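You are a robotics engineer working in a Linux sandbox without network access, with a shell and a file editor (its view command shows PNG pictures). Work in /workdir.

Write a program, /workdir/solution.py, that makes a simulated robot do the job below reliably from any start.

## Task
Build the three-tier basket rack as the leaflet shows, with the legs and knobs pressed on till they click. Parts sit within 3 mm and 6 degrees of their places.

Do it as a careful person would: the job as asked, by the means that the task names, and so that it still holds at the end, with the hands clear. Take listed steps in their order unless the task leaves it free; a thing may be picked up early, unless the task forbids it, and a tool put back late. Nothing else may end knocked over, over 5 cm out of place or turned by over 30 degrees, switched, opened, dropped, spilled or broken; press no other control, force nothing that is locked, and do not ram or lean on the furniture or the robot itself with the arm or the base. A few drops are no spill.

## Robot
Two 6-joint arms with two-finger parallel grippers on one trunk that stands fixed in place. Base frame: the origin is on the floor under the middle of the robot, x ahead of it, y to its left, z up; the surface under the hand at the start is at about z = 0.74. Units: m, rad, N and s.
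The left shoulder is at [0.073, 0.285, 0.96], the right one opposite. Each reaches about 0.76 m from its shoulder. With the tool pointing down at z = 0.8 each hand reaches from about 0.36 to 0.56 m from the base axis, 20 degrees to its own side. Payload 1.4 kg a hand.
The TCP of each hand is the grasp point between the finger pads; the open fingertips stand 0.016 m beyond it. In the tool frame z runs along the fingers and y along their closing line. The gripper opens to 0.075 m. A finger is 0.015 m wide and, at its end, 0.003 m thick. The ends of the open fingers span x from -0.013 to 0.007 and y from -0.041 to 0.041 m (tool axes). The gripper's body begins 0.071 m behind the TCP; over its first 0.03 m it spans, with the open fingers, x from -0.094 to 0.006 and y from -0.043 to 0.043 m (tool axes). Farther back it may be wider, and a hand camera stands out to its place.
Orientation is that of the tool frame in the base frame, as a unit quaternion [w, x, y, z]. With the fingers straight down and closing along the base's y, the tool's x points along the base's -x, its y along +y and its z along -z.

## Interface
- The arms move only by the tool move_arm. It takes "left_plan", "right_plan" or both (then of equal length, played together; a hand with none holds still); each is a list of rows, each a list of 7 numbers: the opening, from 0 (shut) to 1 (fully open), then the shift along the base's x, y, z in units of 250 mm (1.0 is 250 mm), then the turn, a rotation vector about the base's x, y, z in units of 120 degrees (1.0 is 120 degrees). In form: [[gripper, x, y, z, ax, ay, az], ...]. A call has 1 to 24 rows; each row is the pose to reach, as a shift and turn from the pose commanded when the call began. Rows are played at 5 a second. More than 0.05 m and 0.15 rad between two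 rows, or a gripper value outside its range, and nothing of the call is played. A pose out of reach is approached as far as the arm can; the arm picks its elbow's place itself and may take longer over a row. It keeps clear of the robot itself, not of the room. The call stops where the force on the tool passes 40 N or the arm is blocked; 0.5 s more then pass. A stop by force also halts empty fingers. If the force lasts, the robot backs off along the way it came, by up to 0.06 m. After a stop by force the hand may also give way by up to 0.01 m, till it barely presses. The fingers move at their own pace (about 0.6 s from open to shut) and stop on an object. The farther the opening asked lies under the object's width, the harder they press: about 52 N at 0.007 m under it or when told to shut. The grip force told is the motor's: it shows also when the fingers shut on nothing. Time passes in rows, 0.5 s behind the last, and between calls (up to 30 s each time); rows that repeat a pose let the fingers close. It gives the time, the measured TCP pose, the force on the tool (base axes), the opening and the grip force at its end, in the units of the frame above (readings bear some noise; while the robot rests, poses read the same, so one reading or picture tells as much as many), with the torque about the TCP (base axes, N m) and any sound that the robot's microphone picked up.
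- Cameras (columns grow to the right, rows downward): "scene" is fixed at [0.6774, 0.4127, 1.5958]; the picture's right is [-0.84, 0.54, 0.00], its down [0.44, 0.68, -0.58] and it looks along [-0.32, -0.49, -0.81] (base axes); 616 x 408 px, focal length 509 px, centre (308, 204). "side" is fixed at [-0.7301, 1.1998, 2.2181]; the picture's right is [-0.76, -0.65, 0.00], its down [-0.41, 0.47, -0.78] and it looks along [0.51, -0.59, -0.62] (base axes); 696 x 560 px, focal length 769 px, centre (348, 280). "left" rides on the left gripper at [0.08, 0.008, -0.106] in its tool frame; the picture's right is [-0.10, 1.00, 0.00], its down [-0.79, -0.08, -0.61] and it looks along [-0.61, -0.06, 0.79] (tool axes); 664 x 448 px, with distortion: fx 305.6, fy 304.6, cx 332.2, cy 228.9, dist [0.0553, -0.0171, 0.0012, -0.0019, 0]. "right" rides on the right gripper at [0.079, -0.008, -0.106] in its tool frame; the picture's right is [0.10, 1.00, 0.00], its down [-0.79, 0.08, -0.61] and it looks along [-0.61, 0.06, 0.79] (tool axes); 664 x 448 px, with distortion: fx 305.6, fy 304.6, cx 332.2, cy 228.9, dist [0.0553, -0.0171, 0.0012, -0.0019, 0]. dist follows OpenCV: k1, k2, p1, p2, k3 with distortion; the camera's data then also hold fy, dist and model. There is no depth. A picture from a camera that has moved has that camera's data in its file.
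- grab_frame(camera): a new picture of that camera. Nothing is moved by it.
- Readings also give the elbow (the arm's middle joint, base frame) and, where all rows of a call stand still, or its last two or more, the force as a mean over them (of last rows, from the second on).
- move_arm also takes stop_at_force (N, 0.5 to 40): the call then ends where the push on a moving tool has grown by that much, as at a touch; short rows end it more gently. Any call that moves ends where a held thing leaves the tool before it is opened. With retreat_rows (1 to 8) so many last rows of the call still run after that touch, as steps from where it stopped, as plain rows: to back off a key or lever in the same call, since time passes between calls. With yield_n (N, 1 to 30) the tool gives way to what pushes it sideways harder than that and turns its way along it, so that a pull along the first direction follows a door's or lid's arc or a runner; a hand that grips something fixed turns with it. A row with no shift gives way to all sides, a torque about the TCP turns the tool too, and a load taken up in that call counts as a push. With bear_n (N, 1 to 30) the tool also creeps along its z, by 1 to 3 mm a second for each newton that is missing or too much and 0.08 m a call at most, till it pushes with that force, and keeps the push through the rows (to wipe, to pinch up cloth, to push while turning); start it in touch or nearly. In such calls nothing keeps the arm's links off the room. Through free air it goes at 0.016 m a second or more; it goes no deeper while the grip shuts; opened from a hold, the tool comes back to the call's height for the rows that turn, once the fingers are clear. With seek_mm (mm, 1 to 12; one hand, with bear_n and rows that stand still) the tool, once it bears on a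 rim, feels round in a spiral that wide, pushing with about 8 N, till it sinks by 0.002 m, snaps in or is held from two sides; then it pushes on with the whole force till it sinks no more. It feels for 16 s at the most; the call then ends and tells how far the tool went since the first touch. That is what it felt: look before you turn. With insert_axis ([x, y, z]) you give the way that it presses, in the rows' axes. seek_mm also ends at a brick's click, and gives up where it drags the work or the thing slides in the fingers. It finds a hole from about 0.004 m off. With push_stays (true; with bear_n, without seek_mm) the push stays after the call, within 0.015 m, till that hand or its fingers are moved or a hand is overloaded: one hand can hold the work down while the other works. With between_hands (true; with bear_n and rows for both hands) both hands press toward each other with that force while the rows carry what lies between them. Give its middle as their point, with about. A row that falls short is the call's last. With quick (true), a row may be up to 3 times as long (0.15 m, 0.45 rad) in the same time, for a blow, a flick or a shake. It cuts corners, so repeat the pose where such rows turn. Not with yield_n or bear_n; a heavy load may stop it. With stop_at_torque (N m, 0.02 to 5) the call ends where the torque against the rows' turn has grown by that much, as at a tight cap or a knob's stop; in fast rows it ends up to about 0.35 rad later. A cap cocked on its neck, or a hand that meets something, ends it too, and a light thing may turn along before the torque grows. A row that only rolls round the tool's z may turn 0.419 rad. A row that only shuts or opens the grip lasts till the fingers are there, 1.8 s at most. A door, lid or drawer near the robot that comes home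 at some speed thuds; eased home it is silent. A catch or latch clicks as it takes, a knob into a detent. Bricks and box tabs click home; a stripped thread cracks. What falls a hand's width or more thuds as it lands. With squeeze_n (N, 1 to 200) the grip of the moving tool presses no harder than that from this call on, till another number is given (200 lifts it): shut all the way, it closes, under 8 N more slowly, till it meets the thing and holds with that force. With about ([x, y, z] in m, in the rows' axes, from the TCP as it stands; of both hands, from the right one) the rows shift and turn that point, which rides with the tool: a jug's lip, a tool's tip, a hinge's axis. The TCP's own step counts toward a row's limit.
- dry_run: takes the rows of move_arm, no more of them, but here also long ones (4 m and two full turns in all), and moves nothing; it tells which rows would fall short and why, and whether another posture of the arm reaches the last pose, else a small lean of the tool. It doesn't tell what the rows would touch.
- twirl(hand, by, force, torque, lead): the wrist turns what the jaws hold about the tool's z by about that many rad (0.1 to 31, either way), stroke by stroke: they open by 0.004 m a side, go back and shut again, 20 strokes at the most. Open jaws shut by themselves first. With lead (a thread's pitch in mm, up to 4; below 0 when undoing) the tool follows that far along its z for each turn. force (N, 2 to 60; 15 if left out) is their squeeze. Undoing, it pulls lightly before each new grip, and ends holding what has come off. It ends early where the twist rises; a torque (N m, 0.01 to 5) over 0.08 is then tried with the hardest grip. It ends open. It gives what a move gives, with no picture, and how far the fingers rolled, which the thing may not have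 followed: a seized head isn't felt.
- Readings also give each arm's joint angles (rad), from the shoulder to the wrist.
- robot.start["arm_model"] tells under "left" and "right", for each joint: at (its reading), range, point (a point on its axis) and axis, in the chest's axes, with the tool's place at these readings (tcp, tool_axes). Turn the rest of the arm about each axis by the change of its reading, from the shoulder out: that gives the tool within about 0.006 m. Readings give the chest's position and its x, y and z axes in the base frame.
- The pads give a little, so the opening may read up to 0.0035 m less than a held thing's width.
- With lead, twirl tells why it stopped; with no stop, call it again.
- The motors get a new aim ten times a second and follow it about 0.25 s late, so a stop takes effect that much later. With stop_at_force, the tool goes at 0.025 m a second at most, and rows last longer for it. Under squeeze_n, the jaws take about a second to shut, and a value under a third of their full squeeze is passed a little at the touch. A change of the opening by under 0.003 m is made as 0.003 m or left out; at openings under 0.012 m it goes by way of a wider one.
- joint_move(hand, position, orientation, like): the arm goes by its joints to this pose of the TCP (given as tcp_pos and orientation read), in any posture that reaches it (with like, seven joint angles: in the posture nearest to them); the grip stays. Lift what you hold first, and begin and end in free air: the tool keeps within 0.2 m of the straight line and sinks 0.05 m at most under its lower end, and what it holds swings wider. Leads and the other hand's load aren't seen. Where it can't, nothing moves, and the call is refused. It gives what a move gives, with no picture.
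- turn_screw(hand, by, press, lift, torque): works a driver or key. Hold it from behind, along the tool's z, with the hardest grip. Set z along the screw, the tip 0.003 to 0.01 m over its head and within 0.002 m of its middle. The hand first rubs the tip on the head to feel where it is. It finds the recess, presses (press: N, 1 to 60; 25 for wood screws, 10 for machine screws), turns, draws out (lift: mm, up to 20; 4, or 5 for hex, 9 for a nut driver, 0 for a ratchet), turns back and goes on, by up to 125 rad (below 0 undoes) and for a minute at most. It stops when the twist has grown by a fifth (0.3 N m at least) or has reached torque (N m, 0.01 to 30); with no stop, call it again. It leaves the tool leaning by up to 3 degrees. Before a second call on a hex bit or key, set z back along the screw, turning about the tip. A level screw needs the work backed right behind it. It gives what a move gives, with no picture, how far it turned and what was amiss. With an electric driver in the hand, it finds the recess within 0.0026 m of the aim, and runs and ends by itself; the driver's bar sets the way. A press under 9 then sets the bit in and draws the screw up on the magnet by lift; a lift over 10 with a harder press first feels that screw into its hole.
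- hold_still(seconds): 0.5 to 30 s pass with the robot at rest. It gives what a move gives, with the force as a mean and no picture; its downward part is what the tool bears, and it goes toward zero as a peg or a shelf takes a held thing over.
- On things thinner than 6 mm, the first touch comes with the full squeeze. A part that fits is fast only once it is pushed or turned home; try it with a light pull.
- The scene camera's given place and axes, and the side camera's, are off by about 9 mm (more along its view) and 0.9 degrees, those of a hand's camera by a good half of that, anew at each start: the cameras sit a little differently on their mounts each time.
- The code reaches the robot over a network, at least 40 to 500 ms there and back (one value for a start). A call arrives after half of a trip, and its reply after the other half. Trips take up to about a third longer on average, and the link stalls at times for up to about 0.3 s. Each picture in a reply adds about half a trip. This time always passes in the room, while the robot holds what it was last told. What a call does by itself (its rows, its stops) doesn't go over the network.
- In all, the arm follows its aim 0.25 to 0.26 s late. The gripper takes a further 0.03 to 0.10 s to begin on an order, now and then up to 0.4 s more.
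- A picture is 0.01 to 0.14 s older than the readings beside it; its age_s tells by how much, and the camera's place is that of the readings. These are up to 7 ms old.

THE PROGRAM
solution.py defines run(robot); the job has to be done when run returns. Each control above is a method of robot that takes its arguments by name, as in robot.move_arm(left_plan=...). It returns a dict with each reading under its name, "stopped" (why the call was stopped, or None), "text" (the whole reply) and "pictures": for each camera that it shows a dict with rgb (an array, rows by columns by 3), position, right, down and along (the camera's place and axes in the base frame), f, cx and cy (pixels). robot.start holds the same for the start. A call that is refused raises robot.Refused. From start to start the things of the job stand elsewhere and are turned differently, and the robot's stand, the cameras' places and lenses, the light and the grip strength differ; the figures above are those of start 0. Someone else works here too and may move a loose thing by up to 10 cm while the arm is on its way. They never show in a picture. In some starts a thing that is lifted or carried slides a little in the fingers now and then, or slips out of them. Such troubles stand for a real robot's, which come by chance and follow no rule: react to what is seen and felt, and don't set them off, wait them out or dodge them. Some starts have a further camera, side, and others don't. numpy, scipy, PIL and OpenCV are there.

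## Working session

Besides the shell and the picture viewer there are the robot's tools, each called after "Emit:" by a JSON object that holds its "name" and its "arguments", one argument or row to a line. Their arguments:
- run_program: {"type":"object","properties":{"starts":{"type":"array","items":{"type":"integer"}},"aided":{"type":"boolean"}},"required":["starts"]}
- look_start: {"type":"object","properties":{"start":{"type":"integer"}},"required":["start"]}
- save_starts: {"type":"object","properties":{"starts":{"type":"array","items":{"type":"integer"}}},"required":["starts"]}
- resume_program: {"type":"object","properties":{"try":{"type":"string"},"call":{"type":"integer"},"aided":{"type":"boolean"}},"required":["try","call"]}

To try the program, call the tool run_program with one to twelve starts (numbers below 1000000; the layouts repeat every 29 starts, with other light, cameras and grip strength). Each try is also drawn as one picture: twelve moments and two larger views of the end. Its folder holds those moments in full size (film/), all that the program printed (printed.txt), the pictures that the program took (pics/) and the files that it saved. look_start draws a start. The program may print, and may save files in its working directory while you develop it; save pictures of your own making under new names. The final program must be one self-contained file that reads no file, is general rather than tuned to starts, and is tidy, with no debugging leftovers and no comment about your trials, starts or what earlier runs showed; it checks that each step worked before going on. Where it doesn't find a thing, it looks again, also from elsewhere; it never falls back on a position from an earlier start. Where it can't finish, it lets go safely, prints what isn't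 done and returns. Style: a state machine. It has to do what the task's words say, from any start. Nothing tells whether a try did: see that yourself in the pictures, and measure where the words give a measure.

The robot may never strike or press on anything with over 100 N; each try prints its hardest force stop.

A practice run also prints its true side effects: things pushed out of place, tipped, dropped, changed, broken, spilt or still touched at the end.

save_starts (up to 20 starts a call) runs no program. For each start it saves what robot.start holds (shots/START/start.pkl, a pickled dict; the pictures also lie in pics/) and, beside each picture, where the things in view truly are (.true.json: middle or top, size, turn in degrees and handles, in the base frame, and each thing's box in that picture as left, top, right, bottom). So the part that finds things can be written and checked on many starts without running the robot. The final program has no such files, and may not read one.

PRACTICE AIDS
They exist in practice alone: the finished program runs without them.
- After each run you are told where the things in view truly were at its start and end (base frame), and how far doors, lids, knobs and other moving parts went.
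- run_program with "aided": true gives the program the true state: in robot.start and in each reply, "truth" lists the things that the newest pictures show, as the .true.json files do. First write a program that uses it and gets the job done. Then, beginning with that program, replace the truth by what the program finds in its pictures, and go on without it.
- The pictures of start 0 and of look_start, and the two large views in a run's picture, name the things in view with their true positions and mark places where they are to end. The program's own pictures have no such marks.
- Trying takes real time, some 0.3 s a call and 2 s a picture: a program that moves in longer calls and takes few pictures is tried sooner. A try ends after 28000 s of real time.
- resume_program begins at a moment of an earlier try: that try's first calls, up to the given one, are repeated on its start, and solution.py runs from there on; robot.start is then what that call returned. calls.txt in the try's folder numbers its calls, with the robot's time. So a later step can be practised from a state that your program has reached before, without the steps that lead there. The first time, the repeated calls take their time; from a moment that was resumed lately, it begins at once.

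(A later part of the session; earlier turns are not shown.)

```bash
cd /workdir; cat src/m_job.py
```

```text
# ---------------------------------------------------------------- choosing what to do

AWKWARD = 4.3


def footprint_gap(place, points):
    """How far, seen from above, the nearest of the points lies outside a basket at this pose."""
    outside = np.abs(apply(inv(place), points)[:, :2]) - BASKET.shape.high[:2]
    return np.linalg.norm(np.maximum(outside, 0), axis=1).min()


def floor_points(kind):
    """Points that fill a kind of part as seen from above."""
    xs, ys = (np.linspace(low, high, int((high - low) / 0.02) + 2) for low, high in zip(kind.shape.low[:2], kind.shape.high[:2]))
    return np.vstack([kind.skin, [(x, y, kind.shape.middle[2]) for x in xs for y in ys]])


def site_cost(place):
    """How hard it is for the arms to get at all of a rack that stands here."""
    x, y = place[:2, 3]
    return ((x - 0.435) / 0.04) ** 4 + ((y + 0.02) / 0.07) ** 4 + (wrap(yaw_of(place) - 90 * DEG, math.pi) / (14 * DEG)) ** 2


def cheapest(options):
    return min(filter(None, options), key=lambda option: option.cost, default=None)


def first(options):
    return next(filter(None, options), None)


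class Foreman:
    """Chooses the site, the next part and the way to move it."""

    def __init__(self, world, planner, scout):
        self.world, self.planner, self.scout = world, planner, scout
        self.steps = leaflet()
        self.site = self.steps[0][0]
        self.failures, self.stuck, self.reserved, self.waiting = [], [], [], []
        self.costs = {}
        self.area, self.dragged = None, 0

    def open_seats(self):
        return [seat for step in self.steps for seat in step if not seat.part]

    def step(self):
        """The open seats of the first step that has any, the farthest from the robot first."""
        step = first([seat for seat in step if not seat.part] for step in self.steps) or []
        return sorted(step, key=lambda seat: -seat.world()[0, 3])

    def supply(self):
        """The parts that would do for this step."""
        seat = self.step()[0]
        return [part for part in self.scout.sure(seat.kind, seat.colour) if not part.built]

    def loose_parts(self):
        return [part for part in self.world.parts if not part.built and part.kind is not HOLDER]

    def on_site(self):
        """The parts that keep the first basket off the site: they lie there, or it would shut them off for good."""
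        return [part for part in self.loose_parts() if not self.site.part and part.colour != self.site.colour and (
            footprint_gap(self.site.world(), apply(part.world(), floor_points(part.kind))) < 0.012
            or self.stuck.count(part) < 2 and self.effort(part, [self.site]) > self.effort(part) + 4)]

    def choose_site(self):
        """Where both arms can reach all of the rack, with little in the way."""
        green = self.supply()[0]
        others = [(part, apply(part.world(), floor_points(part.kind))) for part in self.world.parts if part is not green]
        needed = [self.ways(part)[3:4] for part in self.loose_parts() if part in self.stuck]

        def cost(place):
            total = site_cost(place)
            for part, points in others:
                room = footprint_gap(place, points)
                if part.kind is HOLDER:
                    total += max(0.1 - room, 0) * 40 + 100 * (room < 0.03)
                else:
                    total += (50 if part in self.stuck else 6 if part.kind is BASKET else 1) * (room < 0.015) + 0.4 * (room < 0.035)
            total += 20 * sum(way.clearance(BASKET.shape, place) < 4 * MM for ways in needed for way in ways)
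            points = apply(place, floor_points(BASKET))
            return total + 30 * (~self.world.bare(points)).mean() + 2000 * max(self.world.near + 0.018 - points[:, 0].min(), 0)

        options = [flat_pose(x, y, TABLE, yaw * DEG) for x in np.arange(0.39, 0.505, 0.01) for y in np.arange(-0.15, 0.11, 0.015)
                   for yaw in (80, 90, 100)]
        self.site.place = min(options, key=cost)
        if self.area is None:
            kit = np.vstack([points for _, points in others] + [apply(place, BASKET.skin) for place in (green.place, self.site.place)])
            self.area = ConvexHull(kit[:, :2]).equations

    def ranked(self, stances, at):
        """The stances at a part or seat, the best first; those like one that has failed are disliked."""
        for stance in stances:
            stance.at = at
            stance.cost += sum(math.exp(-(size_of(gap(stance.tool, failed.tool)) / 0.03) ** 2)
                               for failed in self.failures if failed.arm is stance.arm)
        return sorted(stances, key=lambda stance: stance.cost)

    def takes(self, part, place=None, skip=()):
        place = part.world() if place is None else place
        return self.ranked([stance for arm in self.world.arms for stance in self.planner.stances(
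            arm, part.kind.grasps, place @ part.kind.spins, lift_of(part), [part, *skip])], part)

    def strokes(self, part, skip):
        return self.ranked([stroke for arm in self.world.arms for stroke in self.planner.strokes(arm, part, skip)], part)

    def puts(self, seat, skip, takes=None):
        """The stances at a seat; with takes, only those with their grasps."""
        stances = []
        for arm in self.world.arms:
            grasps = seat.kind.grasps + ([arm.grasp] if arm.held else [])
            if takes is not None:
                grasps = list(dict.fromkeys(take.grasp for take in takes if take.arm is arm))
            grasps = list(filter(seat.admits, grasps))
            if grasps:
                stances += self.planner.stances(arm, grasps, seat.over(0) @ seat.kind.spins, seat.rise, skip, bool(seat.parent),
                                                PRESSES[1] * seat.clicks)
        return self.ranked(stances, seat)

    def ways(self, part, seats=()):
        """The takes of a part, or else the strokes, if no loose part were in the way and these seats were filled."""
        self.world.ghosts, skip = [seat.ghost for seat in seats], self.loose_parts()
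        ways = self.takes(part, skip=skip)
        if part.parent is None and (not ways or ways[0].cost > 4):
            ways = sorted(ways + self.strokes(part, skip), key=lambda way: way.cost)
        self.world.ghosts = []
        return ways

    def effort(self, part, seats=(), shift=np.zeros(3), rank=0):
        """The cost of the best of these ways, or of a lower rank, if the part lay a little aside."""
        place, part.place = part.place, pose(shift) @ part.place
        key = part, (part.world() // 0.004).tobytes(), (self.site.place // 0.01).tobytes(), frozenset(self.open_seats()) - set(seats)
        if key not in self.costs:
            self.costs[key] = sorted(way.cost + 3 * isinstance(way, Stroke) for way in self.ways(part, seats)) + [99] * 4
        part.place = place
        return self.costs[key][rank]

    def efforts(self, part, seats=()):
        """The effort, and for a small part near the rack also what it would be with bad luck."""
        near = part.kind is not BASKET and part.moves < 2 and footprint_gap(self.site.place, part.middle()[None]) < 0.22
        return np.array([self.effort(part, seats)] + [self.effort(part, seats, shift, 3) for shift in ring(0, 0, 0, 0.012, 4) if near])

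    def shut_off(self, part, seats):
        """Whether filling these seats might make a part hard to get."""
        return (self.efforts(part, seats) > np.maximum(self.efforts(part) + 0.8, 2.5)).any()

    def before(self, part):
        """The open seats up to the end of the last step that needs such a part, and the open seats of that step."""
        steps = [[seat for seat in step if not seat.part] for step in self.steps]
        last = max((k for k, step in enumerate(steps) if step and step[0].takes(part)), default=len(steps) - 1)
        return sum(steps[:last + (part.kind is not BASKET)], []), steps[last]

    def urgent(self):
        """The parts that are too far to be gripped or that the rack is about to shut off, the most pressing first."""
        parts = [part for part in self.loose_parts() if part in self.scout.sure(part.kind, part.colour) and (
            (self.efforts(part).max() if self.site.part else self.effort(part)) > 4
            or self.shut_off(part, self.before(part)[0] if part in self.supply() else self.step()))]
        return sorted(parts, key=lambda part: (part in self.supply(), not self.shut_off(part, self.step()), self.effort(part)))

    def rescue(self):
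        """A plan that moves an urgent part, if possible without harm to the others."""
        urgent = self.urgent()
        for part in urgent:
            self.waiting = [other for other in urgent if other is not part]
            plan, self.waiting = self.shift(part), []
            if plan:
                return plan
        return None

    def next_seats(self):
        """The far seats of this step, but for those where a part would be in the way."""
        step = self.step()
        return [seat for seat in step if seat.world()[0, 3] > step[0].world()[0, 3] - 0.06 and not self.on_site()
                and all(way.clearance(seat.kind.shape, seat.world()) > 4 * MM for way in self.reserved)
                and not any(self.shut_off(part, [seat]) for part in self.waiting)]

    def bring(self, takes):
        """The best plan that takes a part straight to one of the next seats."""
        takes = [take for take in takes if take.at in self.supply()]
        skip = [take.at for take in takes[:1] if take.at is take.arm.held or not self.site.part]
        return cheapest(self.planner.connect(seat.kind, takes, self.puts(seat, skip), skip) for seat in self.next_seats() if takes)

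    def deliver(self, takes):
        """The same; but where that is awkward, a plan that lays the part where it can be taken better."""
        plan = self.bring(takes)
        part = plan.take.at if plan else first(take.at for take in takes if take.at in self.supply())
        if not part or part.kind is DIVIDER or not self.next_seats() or plan and (plan.cost < AWKWARD or part.moves > 2):
            return plan
        takes = [take for take in takes if take.at is part]
        return self.set_aside(part, takes, [], self.next_seats(), plan.cost + 2 if plan else 20, np.inf) or plan

    def spots(self, part, rest, teams):
        """Free places for a part on the bench, among the kit and near an arm of each team, with their costs; the best first."""
        centres = np.vstack([RANDOM.uniform([0.26, -0.55], [0.62, 0.5], (1000, 2)), RANDOM.normal(part.middle()[:2], 0.08, (500, 2))])
        places = poses(np.insert(centres, 2, TABLE, 1), turns(RANDOM.uniform(0, 2 * math.pi, len(centres)), 2)) @ rest
        points = floor_points(part.kind) @ np.swapaxes(places[:, :3, :3], 1, 2) + places[:, None, :3, 3]
        points[..., 2] = TABLE + 0.012
        others = cKDTree(np.vstack([apply(other.world(), floor_points(other.kind))[:, :2]
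                                    for other in self.world.standing() if other is not part]))
        ok = self.world.bare(points).all(1) & (points[..., 0].min(1) > self.world.near + 0.025)
        ok &= (others.query(places[:, :2, 3])[0] > 0.016) & (cdist(centres, [arm.foot[:2] for arm in self.world.arms]).min(1) < 0.59)
        tried, spots = [failed.place[:3, 3] for failed in self.failures if isinstance(failed.at, Seat)], []
        for place, own in zip(places[ok], points[ok]):
            room, off_site = others.query(own[:, :2])[0].min() - 0.008, footprint_gap(self.site.world(), own)
            if room < 0.008 or off_site < 0.03 or any(np.linalg.norm(place[:3, 3] - at) < part.shape.radius for at in tried):
                continue
            room, dirty = min(room, self.world.foreign(own).min() - 0.01), ~self.world.clean(own)
            outside = (own[:, :2] @ self.area[:, :2].T + self.area[:, 2]).max(1)
            if room > 0.008 and outside.max() < 0.1 and not (dirty & (outside > 0)).any():
                reach = max(min(np.linalg.norm((place[:3, 3] - arm.foot)[:2]) for arm in arms) for arms in teams if arms)
                spots.append((0.02 / min(room, 0.04) + 0.05 / min(off_site, 0.1) + 2 * off_site + 25 * max(outside.max(), 0)
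                              + ((reach - 0.36) / 0.2) ** 2 + 10 * dirty.mean() ** 0.5, place))
        spots.sort(key=lambda spot: spot[0])
        return (spot for spot in spots if all(way.clearance(part.shape, spot[1]) > 8 * MM for way in self.reserved))

    def set_aside(self, part, takes, filled, seats, least=np.inf, fine=5):
        """A plan, cheaper than least, that lays a part on a free spot. When some seats have been filled, it must be
        possible to take it there; there is a fine unless it can then go straight to one of the other seats."""
        kind, best = part.kind, None
        ghosts = self.world.ghosts = [seat.ghost for seat in filled]
        later = [put for seat in seats for put in self.puts(seat, self.loose_parts() + [part, seat.ghost])]
        self.world.ghosts = []
        rest = min(kind.rests, key=lambda rest: all((rest @ kind.spins @ take.grasp.tool)[:, 2, 2].min() > -0.5 for take in takes))
        for arm in dict.fromkeys(put.arm for put in later):
            for count, (cost, place) in enumerate(self.spots(part, rest, [{take.arm for take in takes}, [arm]])):
                if count > (30 if best else 150) or cost + (3.5 if count < 10 else 5.5) > least:
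                    break
                plan = self.planner.connect(kind, takes, self.puts(Seat(kind, part.colour, place), [part], takes), [part], False)
                if plan and cost + plan.cost < least:
                    self.world.ghosts = ghosts
                    again = self.takes(part, place)
                    self.world.ghosts = []
                    then = self.planner.connect(kind, again, later, [part], False)
                    cost += plan.cost + (3 / len(again) + (then.cost if then else again[0].cost + fine) if again else np.inf)
                    if cost < least:
                        best, least = plan, cost
        log("aside", kind.name, least)
        return best

    def put_down(self, holding):
        """A plan that leaves a held part on the bench anyhow; it falls the last bit if the fingers stand out under it."""
        part, kind = holding.at, holding.at.kind
        rests = kind.rests[:1 if kind is BASKET else None] + [kind.resting(holding.place[:3, :3])]
        for drop, rest in itertools.product((0.0, 6 * MM, 15 * MM), rests):
            for _, place in itertools.islice(self.spots(part, rest, [[holding.arm]]), 60):
                puts = self.puts(Seat(kind, part.colour, place, drop=drop), [part], [holding])
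                if puts:
                    return Plan(holding, puts[0])
        return None

    def blockers(self, way):
        return [part for part in self.loose_parts() if part is not way.at and way.clearance(part.shape, part.world()) < 4 * MM]

    def move(self, part):
        """A plan that takes a part toward its seat if it is due, or else to a better spot."""
        takes = [take for take in self.takes(part) if take.cost < self.effort(part) + 2]
        plan = self.deliver(takes)
        if takes and not plan and part.kind is not DIVIDER and part.moves < 5:
            plan = self.set_aside(part, takes, *self.before(part))
        return plan

    def rake(self, part, leeway):
        """A plan that rakes a far part nearer, with a stroke not much worse than if no loose part were in the way."""
        if part.parent or self.effort(part, rank=3 * (leeway > 1 and part.kind is not BASKET)) < 2.5:
            return None
        least = min([stroke.cost for stroke in self.strokes(part, self.loose_parts())] + [99])
        return first(Plan(stroke) for stroke in self.strokes(part, [part]) if stroke.cost < least + leeway)

    def drags(self, part):
        """The drags that take the rack away from a part that it shuts off, if no loose part were in the way."""
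        baskets = [basket for basket in self.world.parts if basket.built and basket.kind is BASKET]
        here, middle, needed = self.site.place, part.middle()[None], min(self.effort(part), 50) - 1.5
        if not baskets or needed < 2 or footprint_gap(here, middle) > 0.15 or self.dragged > 3:
            return []
        skip = self.loose_parts()
        takes, drags = self.takes(max(baskets, key=lambda basket: basket.middle()[2]), skip=skip), []
        for x, y in itertools.product(np.linspace(max(self.world.near + 0.082, 0.39), 0.5, 3), np.linspace(-0.13, 0.11, 5)):
            shift = np.array([x, y, here[2, 3]]) - here[:3, 3]
            self.site.place = pose(shift) @ here
            if footprint_gap(self.site.place, middle) > footprint_gap(here, middle) + 0.02 and self.effort(part) < needed:
                cost = self.effort(part) + 15 * np.linalg.norm(shift) + site_cost(self.site.place) / 8
                drags += self.planner.drags(takes, shift, cost, skip)[:1]
            self.site.place = here
        return sorted((drag for drag in drags if part not in self.blockers(drag)), key=lambda drag: drag.cost)

    def clear_way(self, ways, depth):
        """A plan that moves a part that is in one of these ways, or else a drag that is free."""
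        best = {}
        for way in ways:
            best.setdefault(tuple(self.blockers(way)), way)
        costs = {key: way.cost + sum(3 if other.kind is BASKET else 1.5 for other in key) for key, way in best.items()}
        for key in sorted(costs, key=costs.get)[:4]:
            if not key and isinstance(best[key], Drag):
                return Plan(best[key])
            if not key and (self.reserved or self.waiting):
                break
            self.reserved.append(best[key])
            plan = first(self.shift(other, depth - 1) for other in key if all(other is not way.at for way in self.reserved))
            self.reserved.pop()
            if plan:
                return plan
        return None

    def shift(self, part, depth=2):
        """A plan that moves a part, or that makes way for that."""
        return (self.move(part) or self.rake(part, 0.8) or depth and self.clear_way(self.ways(part), depth)
                or self.rake(part, 9) or depth == 2 and self.clear_way(self.drags(part), depth))

    def clear_site(self):
        """A plan that takes a part off the site. Where none of them can be moved, another site is chosen."""
        for _ in range(3):
            parts = sorted(self.on_site(), key=lambda part: (part.kind is not BASKET, self.effort(part)))
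            plan = first(self.shift(part) for part in parts)
            if plan or not parts:
                return plan
            self.stuck += parts
            self.choose_site()
        return None

    def plan(self):
        """The next move of a part, or None."""
        supply = sorted(self.supply(), key=self.effort)
        return (self.rescue() or self.clear_site()
                or self.deliver(sorted((take for part in supply for take in self.takes(part)), key=lambda take: take.cost))
                or first(self.shift(part) for part in supply))

    def replan(self, holding, persist):
        """What to do with a part that is in the hand: go on to its seat, or lay it down to take it anew."""
        part, plan = holding.at, self.bring([holding])
        if plan and (part.kind is DIVIDER or persist and part.kind.firm(holding.grasp) and plan.cost < AWKWARD):
            return plan
        return self.set_aside(part, [holding], *self.before(part)) or self.put_down(holding) or plan


# ---------------------------------------------------------------- the state machine

PATIENCE = 15


class Job:
    """Each state is a method that returns the next state."""

    def __init__(self, robot):
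        self.rig = Rig(robot)
        self.world = World(self.rig.arms)
        planner = Planner(self.world)
        self.mover = Mover(self.rig, planner)
        self.scout = Scout(self.rig, self.world, self.mover)
        self.hands = Hands(self.rig, self.world, planner, self.mover, self.scout)
        self.foreman = Foreman(self.world, planner, self.scout)
        self.plan = self.stance = self.trouble = None
        self.mated = False
        self.looks = self.troubles = self.detours = 0

    def run(self, state):
        while state:
            checkpoint(self, state)
            try:
                state = state()
            except Trouble as trouble:
                print(trouble)
                self.trouble, self.troubles = trouble, self.troubles + 1
                state = self.recover if self.troubles < PATIENCE else self.give_up

    def holder(self):
        return next((arm for arm in self.rig.arms if arm.held), None)

    def survey(self):
        self.scout.survey()
        self.looks = 12
        return self.decide

    def search(self):
        log("missing", [(k.name, c) for k, c in self.scout.missing()])
        self.looks -= 1
        self.scout.search()
        return self.decide

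    def decide(self):
        seat, self.stance, self.trouble = first(self.foreman.step()), None, None
        if self.holder():
            self.plan = self.foreman.replan(self.hands.holding(self.holder()), self.troubles % 3 > 0)
            if not self.plan:
                raise Trouble(f"there is no place for the {self.holder().held.kind.name} in the hand")
            describe(self.plan)
            return self.hand_over if self.plan.give else self.put
        if not seat:
            return self.finish
        if self.looks > 0 and self.scout.missing():
            return self.search
        if not self.foreman.supply():
            self.looks = 5
            raise Trouble(f"no {seat.colour} {seat.kind.name} can be found")
        if seat is self.foreman.site and (self.troubles or not self.detours):
            self.foreman.choose_site()
            log("site", self.foreman.site.place[:2, 3], yaw_of(self.foreman.site.place) / DEG)
        self.plan = self.foreman.plan() if self.detours < 2 * PATIENCE else None
        if not self.plan:
            self.scout.doubt(self.foreman.supply()[0])
            self.looks = 4
            raise Trouble(f"there is no way to bring a {seat.colour} {seat.kind.name} to its place")
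        describe(self.plan)
        return self.take if self.plan.put else self.drag if isinstance(self.plan.take, Drag) else self.rake

    def drag(self):
        self.stance = self.plan.take
        self.foreman.dragged += 1
        self.hands.drag(self.stance)
        return self.decide

    def rake(self):
        self.stance, self.looks, self.detours = self.plan.take, max(self.looks, 4), self.detours + 1
        self.hands.rake(self.stance)
        return self.decide

    def take(self):
        self.stance = self.plan.take
        self.hands.take(self.stance)
        return self.hand_over if self.plan.give else self.put

    def hand_over(self):
        self.stance = None
        self.hands.hand_over(self.plan.give, self.plan.receive)
        return self.put

    def put(self):
        self.stance = self.plan.put
        arm, part, seat = self.stance.arm, self.plan.take.at, self.stance.at
        if seat.parent:
            self.hands.mate(self.stance)
            self.stance, self.mated = None, True
            if seat.clicks:
                self.built(seat, part)
            self.hands.let_go(arm)
            return self.check
        self.hands.lay(self.stance)
        self.detours, part.moves = self.detours + 1, part.moves + 1
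        if seat is self.foreman.site:
            seat.place = BASKET.level(part.place, seat.place)
            self.built(seat, part)
        return self.decide

    def check(self):
        """A part that clicked is home; any other must be seen on its seat."""
        arm, part, seat = self.plan.put.arm, self.plan.take.at, self.plan.put.at
        for attempt in range(3 * (not seat.part)):
            if attempt or self.trouble:
                self.scout.face(arm, seat.ghost)
            seated = self.hands.check(arm, part, seat)
            if seated:
                self.built(seat, part)
            if seated is not None:
                break
        self.mated = False
        if not seat.part:
            self.foreman.failures.append(self.plan.put)
            if seated is None:
                self.scout.forget(part)
            raise Trouble(f"the {seat.kind.name} isn't on its seat")
        return self.decide

    def built(self, seat, part):
        seat.part, part.built, part.parent, part.place = part, True, seat, np.eye(4)
        self.troubles = self.detours = 0
        self.foreman.failures = [stance for stance in self.foreman.failures if stance.at in self.foreman.loose_parts()]

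    def recover(self):
        trouble, self.looks = self.trouble, max(self.looks, 8)
        if not self.world.parts:
            return self.survey
        if isinstance(trouble, Slipped):
            self.scout.forget(trouble.thing)
            self.mover.glide(trouble.arm, raised(trouble.arm.node.place, 0.03))
        elif isinstance(trouble, Lost):
            self.mover.glide(trouble.arm, raised(trouble.arm.node.place, 0.03))
            self.mover.park(trouble.arm)
            self.scout.refind(trouble.thing)
        elif self.stance:
            self.foreman.failures.append(self.stance)
            if isinstance(trouble, Stopped) and self.stance.at in self.foreman.loose_parts() and not self.holder():
                self.scout.doubt(self.stance.at)
        return self.check if self.mated else self.decide

    def give_up(self):
        """Lay down what is held, if there is a place for it."""
        plan = self.holder() and self.foreman.put_down(self.hands.holding(self.holder()))
        try:
            if plan:
                self.hands.lay(plan.put)
        except Trouble as trouble:
            print(trouble)
        return self.finish

    def finish(self):
        for arm in self.rig.arms:
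            try:
                if arm.held:
                    self.world.remove(arm.held)
                    self.hands.let_go(arm)
                self.mover.park(arm)
            except Trouble as trouble:
                print(trouble)
        undone = [f"{seat.colour} {seat.kind.name}" for seat in self.foreman.open_seats()]
        print("Not done: " + ", ".join(undone) if undone else "The rack is built.")


def run(robot):
    job = Job(robot)
    job.run(job.survey)
```

```bash
cd /workdir; cat src/e_arm.py src/f_kinds.py
```

```text
# ---------------------------------------------------------------- the arms

OPEN = 0.075
# What parts the true tool from the motors' readings: six joint offsets, the sag of two wrist joints, the shift and
# lean of the arm's foot, and the shift of the TCP. These are the values expected before anything has been seen.
FAULT_MEAN = np.array([0, 6, 0, 0, 0, 0, 10, 4.5, 0, 0, 0, 0, -14, 0, 0, 0]) * 1e-3
FAULT_SPREAD = np.array([5, 7, 5, 40, 22, 30, 3, 2, 8, 4, 3, 4, 5, 1, 0.5, 1]) * 1e-3
JOINT_PLAY = np.array([2.2, 0.8, 0.8, 1.2, 1.0, 0.8]) * 1e-3
STIFFNESS = np.array([80.0, 80.0, 80.0, 10.0, 10.0, 10.0])
FRICTION = np.array([4, 14, 9, 11, 7, 6]) * 1e-3
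STRAIGHTEST = 0.11
SAG = np.array([0, 4, -3, 5.5, 0, 0]) * 1e-3


def hand_balls():
    """Balls (x, y, z, radius, side) that fill the gripper; those with a side ride on that finger."""
    balls = []
    for z, step in ((13.2, 3.5), (9, 4.5), (4, 6), (-2, 7), (-10, 8), (-20, 10), (-32, 13), (-46, 17), (-60, 22)):
        back, front, inner, outer = (np.interp(z, FINGER[:, 0], FINGER[:, k]) for k in range(1, 5))
        radius = max((outer - inner) / 2, 1.6) + max(0.0, -z - 15) * 0.06
        for x in np.linspace(back + radius * 0.7, front - radius * 0.7, round((front - back - radius) / step) + 1):
            balls += [(x, side * (inner + radius), z, radius, side) for side in (-1, 1)]
    balls += [(x, y, -84, 23, 0) for x in (-80, -56, -32, -8) for y in (-29, 0, 29)]
    balls += [(-44, 0, z, 42, 0) for z in (-110, -140, -175)]
    balls += [(-80, 0, -112, 25, 0), (82, 0, -110, 28, 0), (50, 0, -116, 16, 0), (28, 0, -118, 16, 0), (6, 0, -120, 16, 0)]
    return np.array(balls) * [MM, MM, MM, MM, 1]


HAND = hand_balls()
LINK_RADII = np.array([52, 52, 52, 48, 48, 48, 50, 60, 54, 54]) * MM
NO_LOAD = np.zeros((0, 3))


def gripper_balls(tools, opening):
    """Centres of the gripper's balls for an array of tool poses."""
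    centres = HAND[:, :3] + np.multiply.outer(np.multiply.outer(opening, HAND[:, 4]) / 2, EY)
    return centres @ np.swapaxes(tools[..., :3, :3], -1, -2) + tools[..., None, :3, 3]


class Arm:
    """One arm. Its angles are azimuth, three pitches, swing and roll: R = Rz Ry Ry Ry Rx Rz."""

    def __init__(self, side, start):
        self.side = side
        model, real = start["arm_model"][side], [0, 1, 3, 4, 5, 6]
        chest = np.array(start["chest position"])
        point, axis = np.array(model["point"])[real] + chest, unit(np.array(model["axis"], float)[real])
        tool = pose(np.array(model["tcp"]) + chest, Rotation.from_matrix(np.array(model["tool_axes"]).T).as_matrix())
        hub = point[5] + axis[5] * ((point[4] - point[5]) @ axis[5])
        self.foot = np.append(point[0, :2], point[1, 2])
        self.lengths = np.linalg.norm(np.diff([self.foot, point[1], point[2], point[3], hub], axis=0), axis=1)
        self.offset = tool[:3, :3].T @ (tool[:3, 3] - hub)
        self.faults = FAULT_MEAN.copy()
        at = self.plain_angles(tool, self.offset)[0]
        signs = np.sign((self.jacobian(at)[3:].T * axis).sum(1))
        spans = np.array(model["range"])[real] - np.array(model["at"])[real][:, None]
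        self.limits = np.sort(at[:, None] + signs[:, None] * spans, axis=1)
        self.limits[2, 0] = STRAIGHTEST
        self.read(start)
        self.aim = self.q.copy()
        self.opening = self.width
        self.trim, self.sag = np.eye(4), SAG
        self.adrift = False
        self.node = Node(self.tool(self.q))
        self.pinch = Node(np.eye(4), self.node)
        self.mount = self.held = self.grasp = self.other = None
        out = np.sign(self.foot[1])
        self.parking = self.solve(pose((0.29, out * 0.34, 1.07), turns(out * 0.17, 2) @ turns(2.95, 1)))[0]

    def read(self, reply):
        self.reading = quaternion_pose(reply[self.side + "_tcp_pos"], reply[self.side + "_orientation"])
        self.q = self.plain_angles(self.reading, self.offset)[0]
        self.width = reply[self.side + "_grip_width"]
        self.force = np.array(reply[self.side + "_force"])

    def plain_frames(self, q, offset):
        """Shoulder, elbow, wrist and hub points, the wrist's axes and the tool's pose, for an array of angles."""
        out = np.stack([np.cos(q[..., 0]), np.sin(q[..., 0]), np.zeros_like(q[..., 0])], -1)
        points = [self.foot + self.lengths[0] * out]
        pitches = np.cumsum(q[..., 1:4], -1)
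        for k in range(3):
            pitch = pitches[..., k, None]
            points.append(points[-1] + self.lengths[k + 1] * (np.sin(pitch) * out + np.cos(pitch) * EZ))
        wrist = turns(q[..., 0], 2) @ turns(pitches[..., 2], 1)
        axes = wrist @ turns(q[..., 4], 0) @ turns(q[..., 5], 2)
        return points, wrist, poses(points[-1] + axes @ offset, axes)

    def plain_angles(self, tools, offset, straightest=0.0):
        """Angles for an array of tool poses, and how far the elbow could still stretch."""
        hub = tools[..., :3, 3] - tools[..., :3, :3] @ offset - self.foot
        azimuth = np.arctan2(hub[..., 1], hub[..., 0])
        m = turns(-azimuth, 2) @ tools[..., :3, :3]
        pitch = np.arctan2(m[..., 0, 2], m[..., 2, 2]) % (2 * math.pi)
        near, upper, fore, link = self.lengths
        x = np.hypot(hub[..., 0], hub[..., 1]) - near - link * np.sin(pitch)
        z = hub[..., 2] - link * np.cos(pitch)
        elbow = np.arccos(np.clip((x * x + z * z - upper ** 2 - fore ** 2) / (2 * upper * fore), -1, math.cos(straightest)))
        shoulder = np.arctan2(x, z) - np.arctan2(fore * np.sin(elbow), upper + fore * np.cos(elbow))
        return np.stack([azimuth, shoulder, elbow, pitch - shoulder - elbow, -np.arcsin(np.clip(m[..., 1, 2], -1, 1)),
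                         np.arctan2(m[..., 1, 0], m[..., 1, 1])], -1), upper + fore - np.hypot(x, z)

    def commanded(self, q):
        return self.plain_frames(q, self.offset)[2]

    def bend(self, q):
        """How far the links stand from what the motors read."""
        pitch = q[..., 1:4].sum(-1)
        bend = np.zeros(q.shape) + self.faults[:6]
        bend[..., 3] += self.faults[6] * np.sin(pitch)
        bend[..., 4] += self.faults[7] * np.sin(q[..., 4]) * np.cos(pitch)
        return bend

    def stand(self):
        lean = rot(np.append(self.faults[11:13], 0))
        return pose(self.foot + self.faults[8:11] - lean @ self.foot, lean)

    def tool(self, q):
        """Where the tool truly is at these motor angles."""
        return self.stand() @ self.plain_frames(q + self.bend(q), self.offset + self.faults[13:])[2]

    def solve(self, tools):
        """Motor angles for an array of true tool poses, and their least distance from a limit."""
        q, stretch = self.plain_angles(inv(self.stand()) @ tools, self.offset + self.faults[13:], STRAIGHTEST + 0.03)
        q = q - self.bend(q)
        return q, np.minimum(np.minimum(self.slack(q), stretch * 25), 1.3 - np.abs(q[..., 4]))

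    def jacobian(self, q, point=None):
        points, wrist, tool = self.plain_frames(q, self.offset)
        axes = np.stack([np.zeros_like(points[0]) + EZ] + [wrist[..., 1]] * 3 + [wrist[..., 0], tool[..., :3, 2]], -2)
        origins = np.stack([np.zeros_like(points[0]) + self.foot] + points + points[-1:], -2)
        levers = (tool[..., :3, 3] if point is None else point)[..., None, :] - origins
        return np.swapaxes(np.concatenate([cross(axes, levers), axes], -1), -1, -2)

    def pushing(self, q, point, force):
        """How far beyond these angles the motors must aim for the arm to push with a force at a point."""
        return force @ self.jacobian(q, point)[..., :3, :] / STIFFNESS

    def friction(self, q):
        """How far beyond a joint its motor must aim before it moves; the shoulder's grows with the reach."""
        reach = np.linalg.norm((self.plain_frames(q, self.offset)[0][3] - self.foot)[:2])
        return FRICTION + [0, 0.03 * (reach - 0.33), 0, 0, 0, 0]

    def slack(self, q):
        return np.minimum(q - self.limits[:, 0], self.limits[:, 1] - q).min(-1)

    def balls(self, q, opening, load=NO_LOAD):
        """Centres and radii of the balls that fill the arm and its load (points in tool axes) for an array of angles."""
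        (shoulder, elbow, wrist, hub), axes, tool = self.plain_frames(q + self.bend(q), self.offset + self.faults[13:])
        links = [hub - 0.05 * axes[..., 0], wrist - 0.025 * axes[..., 0]]
        links += [wrist + (elbow - wrist) * f for f in (0, 0.2, 0.4, 0.6, 0.8, 1)]
        links += [elbow + (shoulder - elbow) * f for f in (0.25, 0.5)]
        carried = load @ np.swapaxes(tool[..., :3, :3], -1, -2) + tool[..., None, :3, 3]
        centres = np.concatenate([gripper_balls(tool, opening), np.stack(links, -2), carried], -2)
        return apply(self.stand(), centres), np.concatenate([HAND[:, 3], LINK_RADII, np.zeros(len(load))])

    def load(self):
        return apply(self.pinch.place @ self.held.place, self.held.kind.skin) if self.held else NO_LOAD

    def update(self):
        self.node.place = self.trim @ self.tool(self.q)

    def angles(self, tool):
        """Motor angles for a tool pose near the place that the camera last looked at."""
        return self.solve(inv(self.trim) @ tool)[0]

    def fingers(self):
        return [Body(FINGERS[side], "black", pose(side * self.width / 2 * EY), self.node) for side in (-1, 1)]

    def gripper(self):
        return self.fingers() + [Body(PALM, "black", np.eye(4), self.node)]


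def calibrate(arms, sightings):
    """Fit the arms' faults to sightings (arm, angles, thing, its pose in the tool's axes, covariance there) of things
    that stand still on the bench. Returns the things' poses."""
    things = list(dict.fromkeys(s[2] for s in sightings))
    size = len(FAULT_MEAN)
    x = np.concatenate([arm.faults for arm in arms] + [np.zeros(3 * len(things))])
    roots = []
    for arm, q, thing, seen, covariance in sightings:
        world = arm.tool(q) @ seen
        k = size * len(arms) + 3 * things.index(thing)
        x[k:k + 3] = world[0, 3], world[1, 3], yaw_of(world)
        turn = np.kron(np.eye(2), arm.tool(q)[:3, :3])
        play = arm.jacobian(q, world[:3, 3]) * JOINT_PLAY
        floor = np.diag([0.3 * MM] * 3 + [0.1 * DEG] * 3) ** 2
        roots.append(np.linalg.inv(np.linalg.cholesky(3 * turn @ covariance @ turn.T + play @ play.T + floor)))

    def errors(x):
        for k, arm in enumerate(arms):
            arm.faults = x[size * k:size * (k + 1)]
        flats = x[size * len(arms):].reshape(-1, 3)
        places = {thing: flat_pose(f[0], f[1], TABLE, f[2]) for thing, f in zip(things, flats)}
        misses = [gap(arm.tool(q) @ seen, places[thing]) for arm, q, thing, seen, _ in sightings]
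        for miss in misses:
            miss[5] = wrap(miss[5], math.pi)
        misses = [root @ miss for root, miss in zip(roots, misses)]
        return np.concatenate(misses + [(arm.faults - FAULT_MEAN) / FAULT_SPREAD for arm in arms]), places

    slopes = None
    for k, scale in enumerate((1e3, 30, 15, 8, 5, 4, 4)):
        e = errors(x)[0]
        if k in (0, 2):
            slopes = np.array([(errors(x + 1e-6 * d)[0] - e) / 1e-6 for d in np.eye(len(x))]).T
        weights = np.ones(len(e))
        n = 6 * len(sightings)
        weights[:n] = np.repeat(1 / (1 + (e[:n].reshape(-1, 6) ** 2).sum(1) / scale ** 2), 6)
        x = x - np.linalg.solve(slopes.T @ (slopes * weights[:, None]), slopes.T @ (weights * e))
    return errors(x)[1]


# ---------------------------------------------------------------- what can be done with each kind of part

class Grasp:
    """A pinch: the tool's pose in the part's axes, the width between the pads, and how much it is disliked."""

    def __init__(self, tool, width, cost):
        self.tool, self.width, self.cost = tool, width, cost
        self.opening = min(width + 16 * MM, OPEN) * (width > 0)


class Kind:
    """A kind of part. It looks the same after `fold` turns about its z; `downs` are the sides that it can rest on;
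    `pinches` are (point, closing direction, width, cost) in mm, the point being where the pads' middles go."""

    def __init__(self, name, shape, fold, downs, pinches=(), depths=(3,)):
        self.name, self.shape, self.fold = name, shape, fold
        self.spins = poses(np.zeros(3), turns(np.arange(fold) * 2 * math.pi / fold, 2))
        self.rests = [self.resting(turn_onto(unit(np.array(down, float) + [1e-9, 0, 0]), -EZ)) for down in downs]
        self.skin = self.thinned(shape.edges(np.array([1.0, 0.5, 0.2]))[0], shape.radius / 9)
        self.grasps = [grasp for pinch in pinches for grasp in self.around(*pinch, depths)]
        self.tools = np.array([grasp.tool for grasp in self.grasps]).reshape(-1, 4, 4)
        self.costs = np.array([grasp.cost for grasp in self.grasps])

    def resting(self, axes):
        """The pose with these axes that touches the floor z = 0, its middle over the origin."""
        return pose(-(axes @ self.shape.middle) * [1, 1, 0] - (self.shape.corners @ axes[2]).min() * EZ, axes)

    @staticmethod
    def thinned(points, spacing):
        return points[np.unique((points / spacing).round(), axis=0, return_index=True)[1]]

    def around(self, point, closing, width, cost, depths):
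        """The grasps of one pinch from all the directions in which the open hand is clear of the part."""
        grasps = []
        for flip in (1,) if self.fold > 2 else (1, -1):
            y = flip * np.array(closing, float)
            for angle in np.arange(0, 360, 9) * DEG:
                z = rot(y * angle) @ -EZ if abs(y[2]) < 0.5 else rot(y * angle) @ EX
                axes = np.stack([cross(y, z), y, z], 1)
                for depth in depths:
                    tool = pose((point - axes @ [-2.0, 0, depth]) * MM, axes)
                    grasp = Grasp(tool, width * MM, cost + 0.03 * max(depth, 0))
                    tools = np.array([tool, tool @ pose(-0.012 * EZ), tool, tool])
                    openings = [grasp.opening, grasp.opening, grasp.width + 8 * MM, grasp.width + 3 * MM]
                    balls = gripper_balls(tools, np.array(openings))
                    room = self.shape.distance(balls.reshape(-1, 3)).reshape(4, -1) - HAND[:, 3]
                    if room[:3].min() > 2.5 * MM and room[3].min() > 0.5 * MM and room[0, HAND[:, 2] < -0.025].min() > 6 * MM:
                        grasps.append(grasp)
        return grasps

    def firm(self, grasp):
        """Whether enough of both pads bears on the part."""
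        pad = np.array([(x, 0, z) for x in range(-14, 6, 2) for z in range(-12, 12, 2) if x > z - 17]) * MM
        inside = [self.shape.distance(apply(grasp.tool, pad + side * (grasp.width / 2 - MM) * EY)) < 0 for side in (-1, 1)]
        return min(np.sum(inside, 1)) >= 12

    def level(self, place, like):
        """The pose, shifted and turned in the plane from like, that is nearest to place."""
        turn = rot(EZ * yaw_of(place @ inv(like)))
        shift = (apply(place, self.shape.middle) - apply(like, self.shape.middle)) * [1, 1, 0]
        middle = apply(like, self.shape.middle)
        return pose(middle + shift - turn @ middle, turn) @ like

    def tipped(self, place):
        """Whether a pose is of any but the usual rest."""
        return abs(place[2, 2] - self.rests[0][2, 2]) > 0.1

    def alike(self, place, like):
        """Whether a fit that starts from either of two resting poses would end the same."""
        if self is LEG:
            return abs(place[:3, 2] @ like[:3, 2]) > 0.9
        return abs(place[2, 3] - like[2, 3]) < MM and np.linalg.norm(gap(self.nearest_spin(place, like), like)[3:]) < 0.45

    def nearest_spin(self, place, like):
        """The pose that looks the same as place and is turned least from like."""
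        if self.fold > 2:
            return pose(place[:3, 3], turn_onto(like[:3, 2], place[:3, 2]) @ like[:3, :3])
        options = place @ self.spins
        return options[(options[:, :3, :3] * like[:3, :3]).sum((1, 2)).argmax()]


BASKET = Kind("basket", basket_shape(), 2, [-EZ, EZ],
              [((93, y, 30), EX, 3, 0.2 + abs(y) / 60) for y in (-30, 0, 30)]
              + [((x, 63, 30), EY, 3, abs(x) / 100) for x in (-58, -32, 32, 58)])
DIVIDER = Kind("divider", divider_shape(), 2, [EY],
               [((0, 0, 34), EY, 3, 0), ((0, 0, 12), EY, 3, 0.5), ((0, 0, 23), EZ, 46, 1)]
               + [((42, 0, 17), EZ, 34, 1), ((42, 0, 20), EY, 3, 1)], (3, 10.5))
LEG = Kind("leg", leg_shape(), 36, [EX, -EZ],
           [((0, 0, z), EY, 20, cost) for z, cost in ((6, 0.8), (11, 0.1), (19, 0), (30, 0), (41, 0), (50, 0), (55, 0.8))], (2, 7, 10.5))
KNOB = Kind("knob", knob_shape(), 36, [-EZ, EX, EZ], [((0, 0, z), EY, 21.6, 0) for z in (6, 10, 13)], (2, 6.5, 9.5))
CUP = Kind("cup", cup_shape(), 1, [-EZ, EX, -EX, -EY, (0, 26, -7), (0, -8, 33)],
           [((0, -2, 25), EX, 58, 0), ((0, -16.5, 26), EY, 3, 0.1), ((0, -2, 11), EX, 58, 0.3), ((0, 0, 12), EY, 36, 0.3)]
           + [((0, y, 30), EX, 58, 0.6) for y in (-10, 10)] + [((x, 3.55, 31), EY, 43.1, 0.6) for x in (-20, 0, 20)])
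HOLDER = Kind("holder", holder_shape(), 2, [-EZ])
POSTS = np.array([(x, y, 41.5) for x in (-90, 90) for y in (-60, 60)]) * MM
FLOOR = 5.9 * MM
TIERS = ("green", "yellow", "red")
KIT = {**{(BASKET, colour): 1 for colour in TIERS},
       (HOLDER, "wood"): 1, (CUP, "blue"): 2, (DIVIDER, "white"): 3, (LEG, "white"): 8, (KNOB, "black"): 4}


class Part(Body):
    """A thing of the kit that has been found."""

    def __init__(self, kind, colour, place, parent=None):
        super().__init__(kind.shape, colour, place, parent)
        self.kind = kind
        self.built = False
        self.score = self.credits = 0.0
        self.moves = 0
        self.distance = 1.0
        self.contents = [Part(DIVIDER, "white", pose((0, y * MM, 8 * MM)), self) for y in (-36, 0, 36) if kind is HOLDER]

    def credit(self, score):
        self.credits += max(score - 0.7, 0)

    def trust(self):
        """How sure it is that the part is there, from all the pictures that bore it out."""
        return 9.0 if self.built else self.parent.trust() if isinstance(self.parent, Part) else self.credits

    def middle(self):
        return apply(self.world(), self.shape.middle)
```

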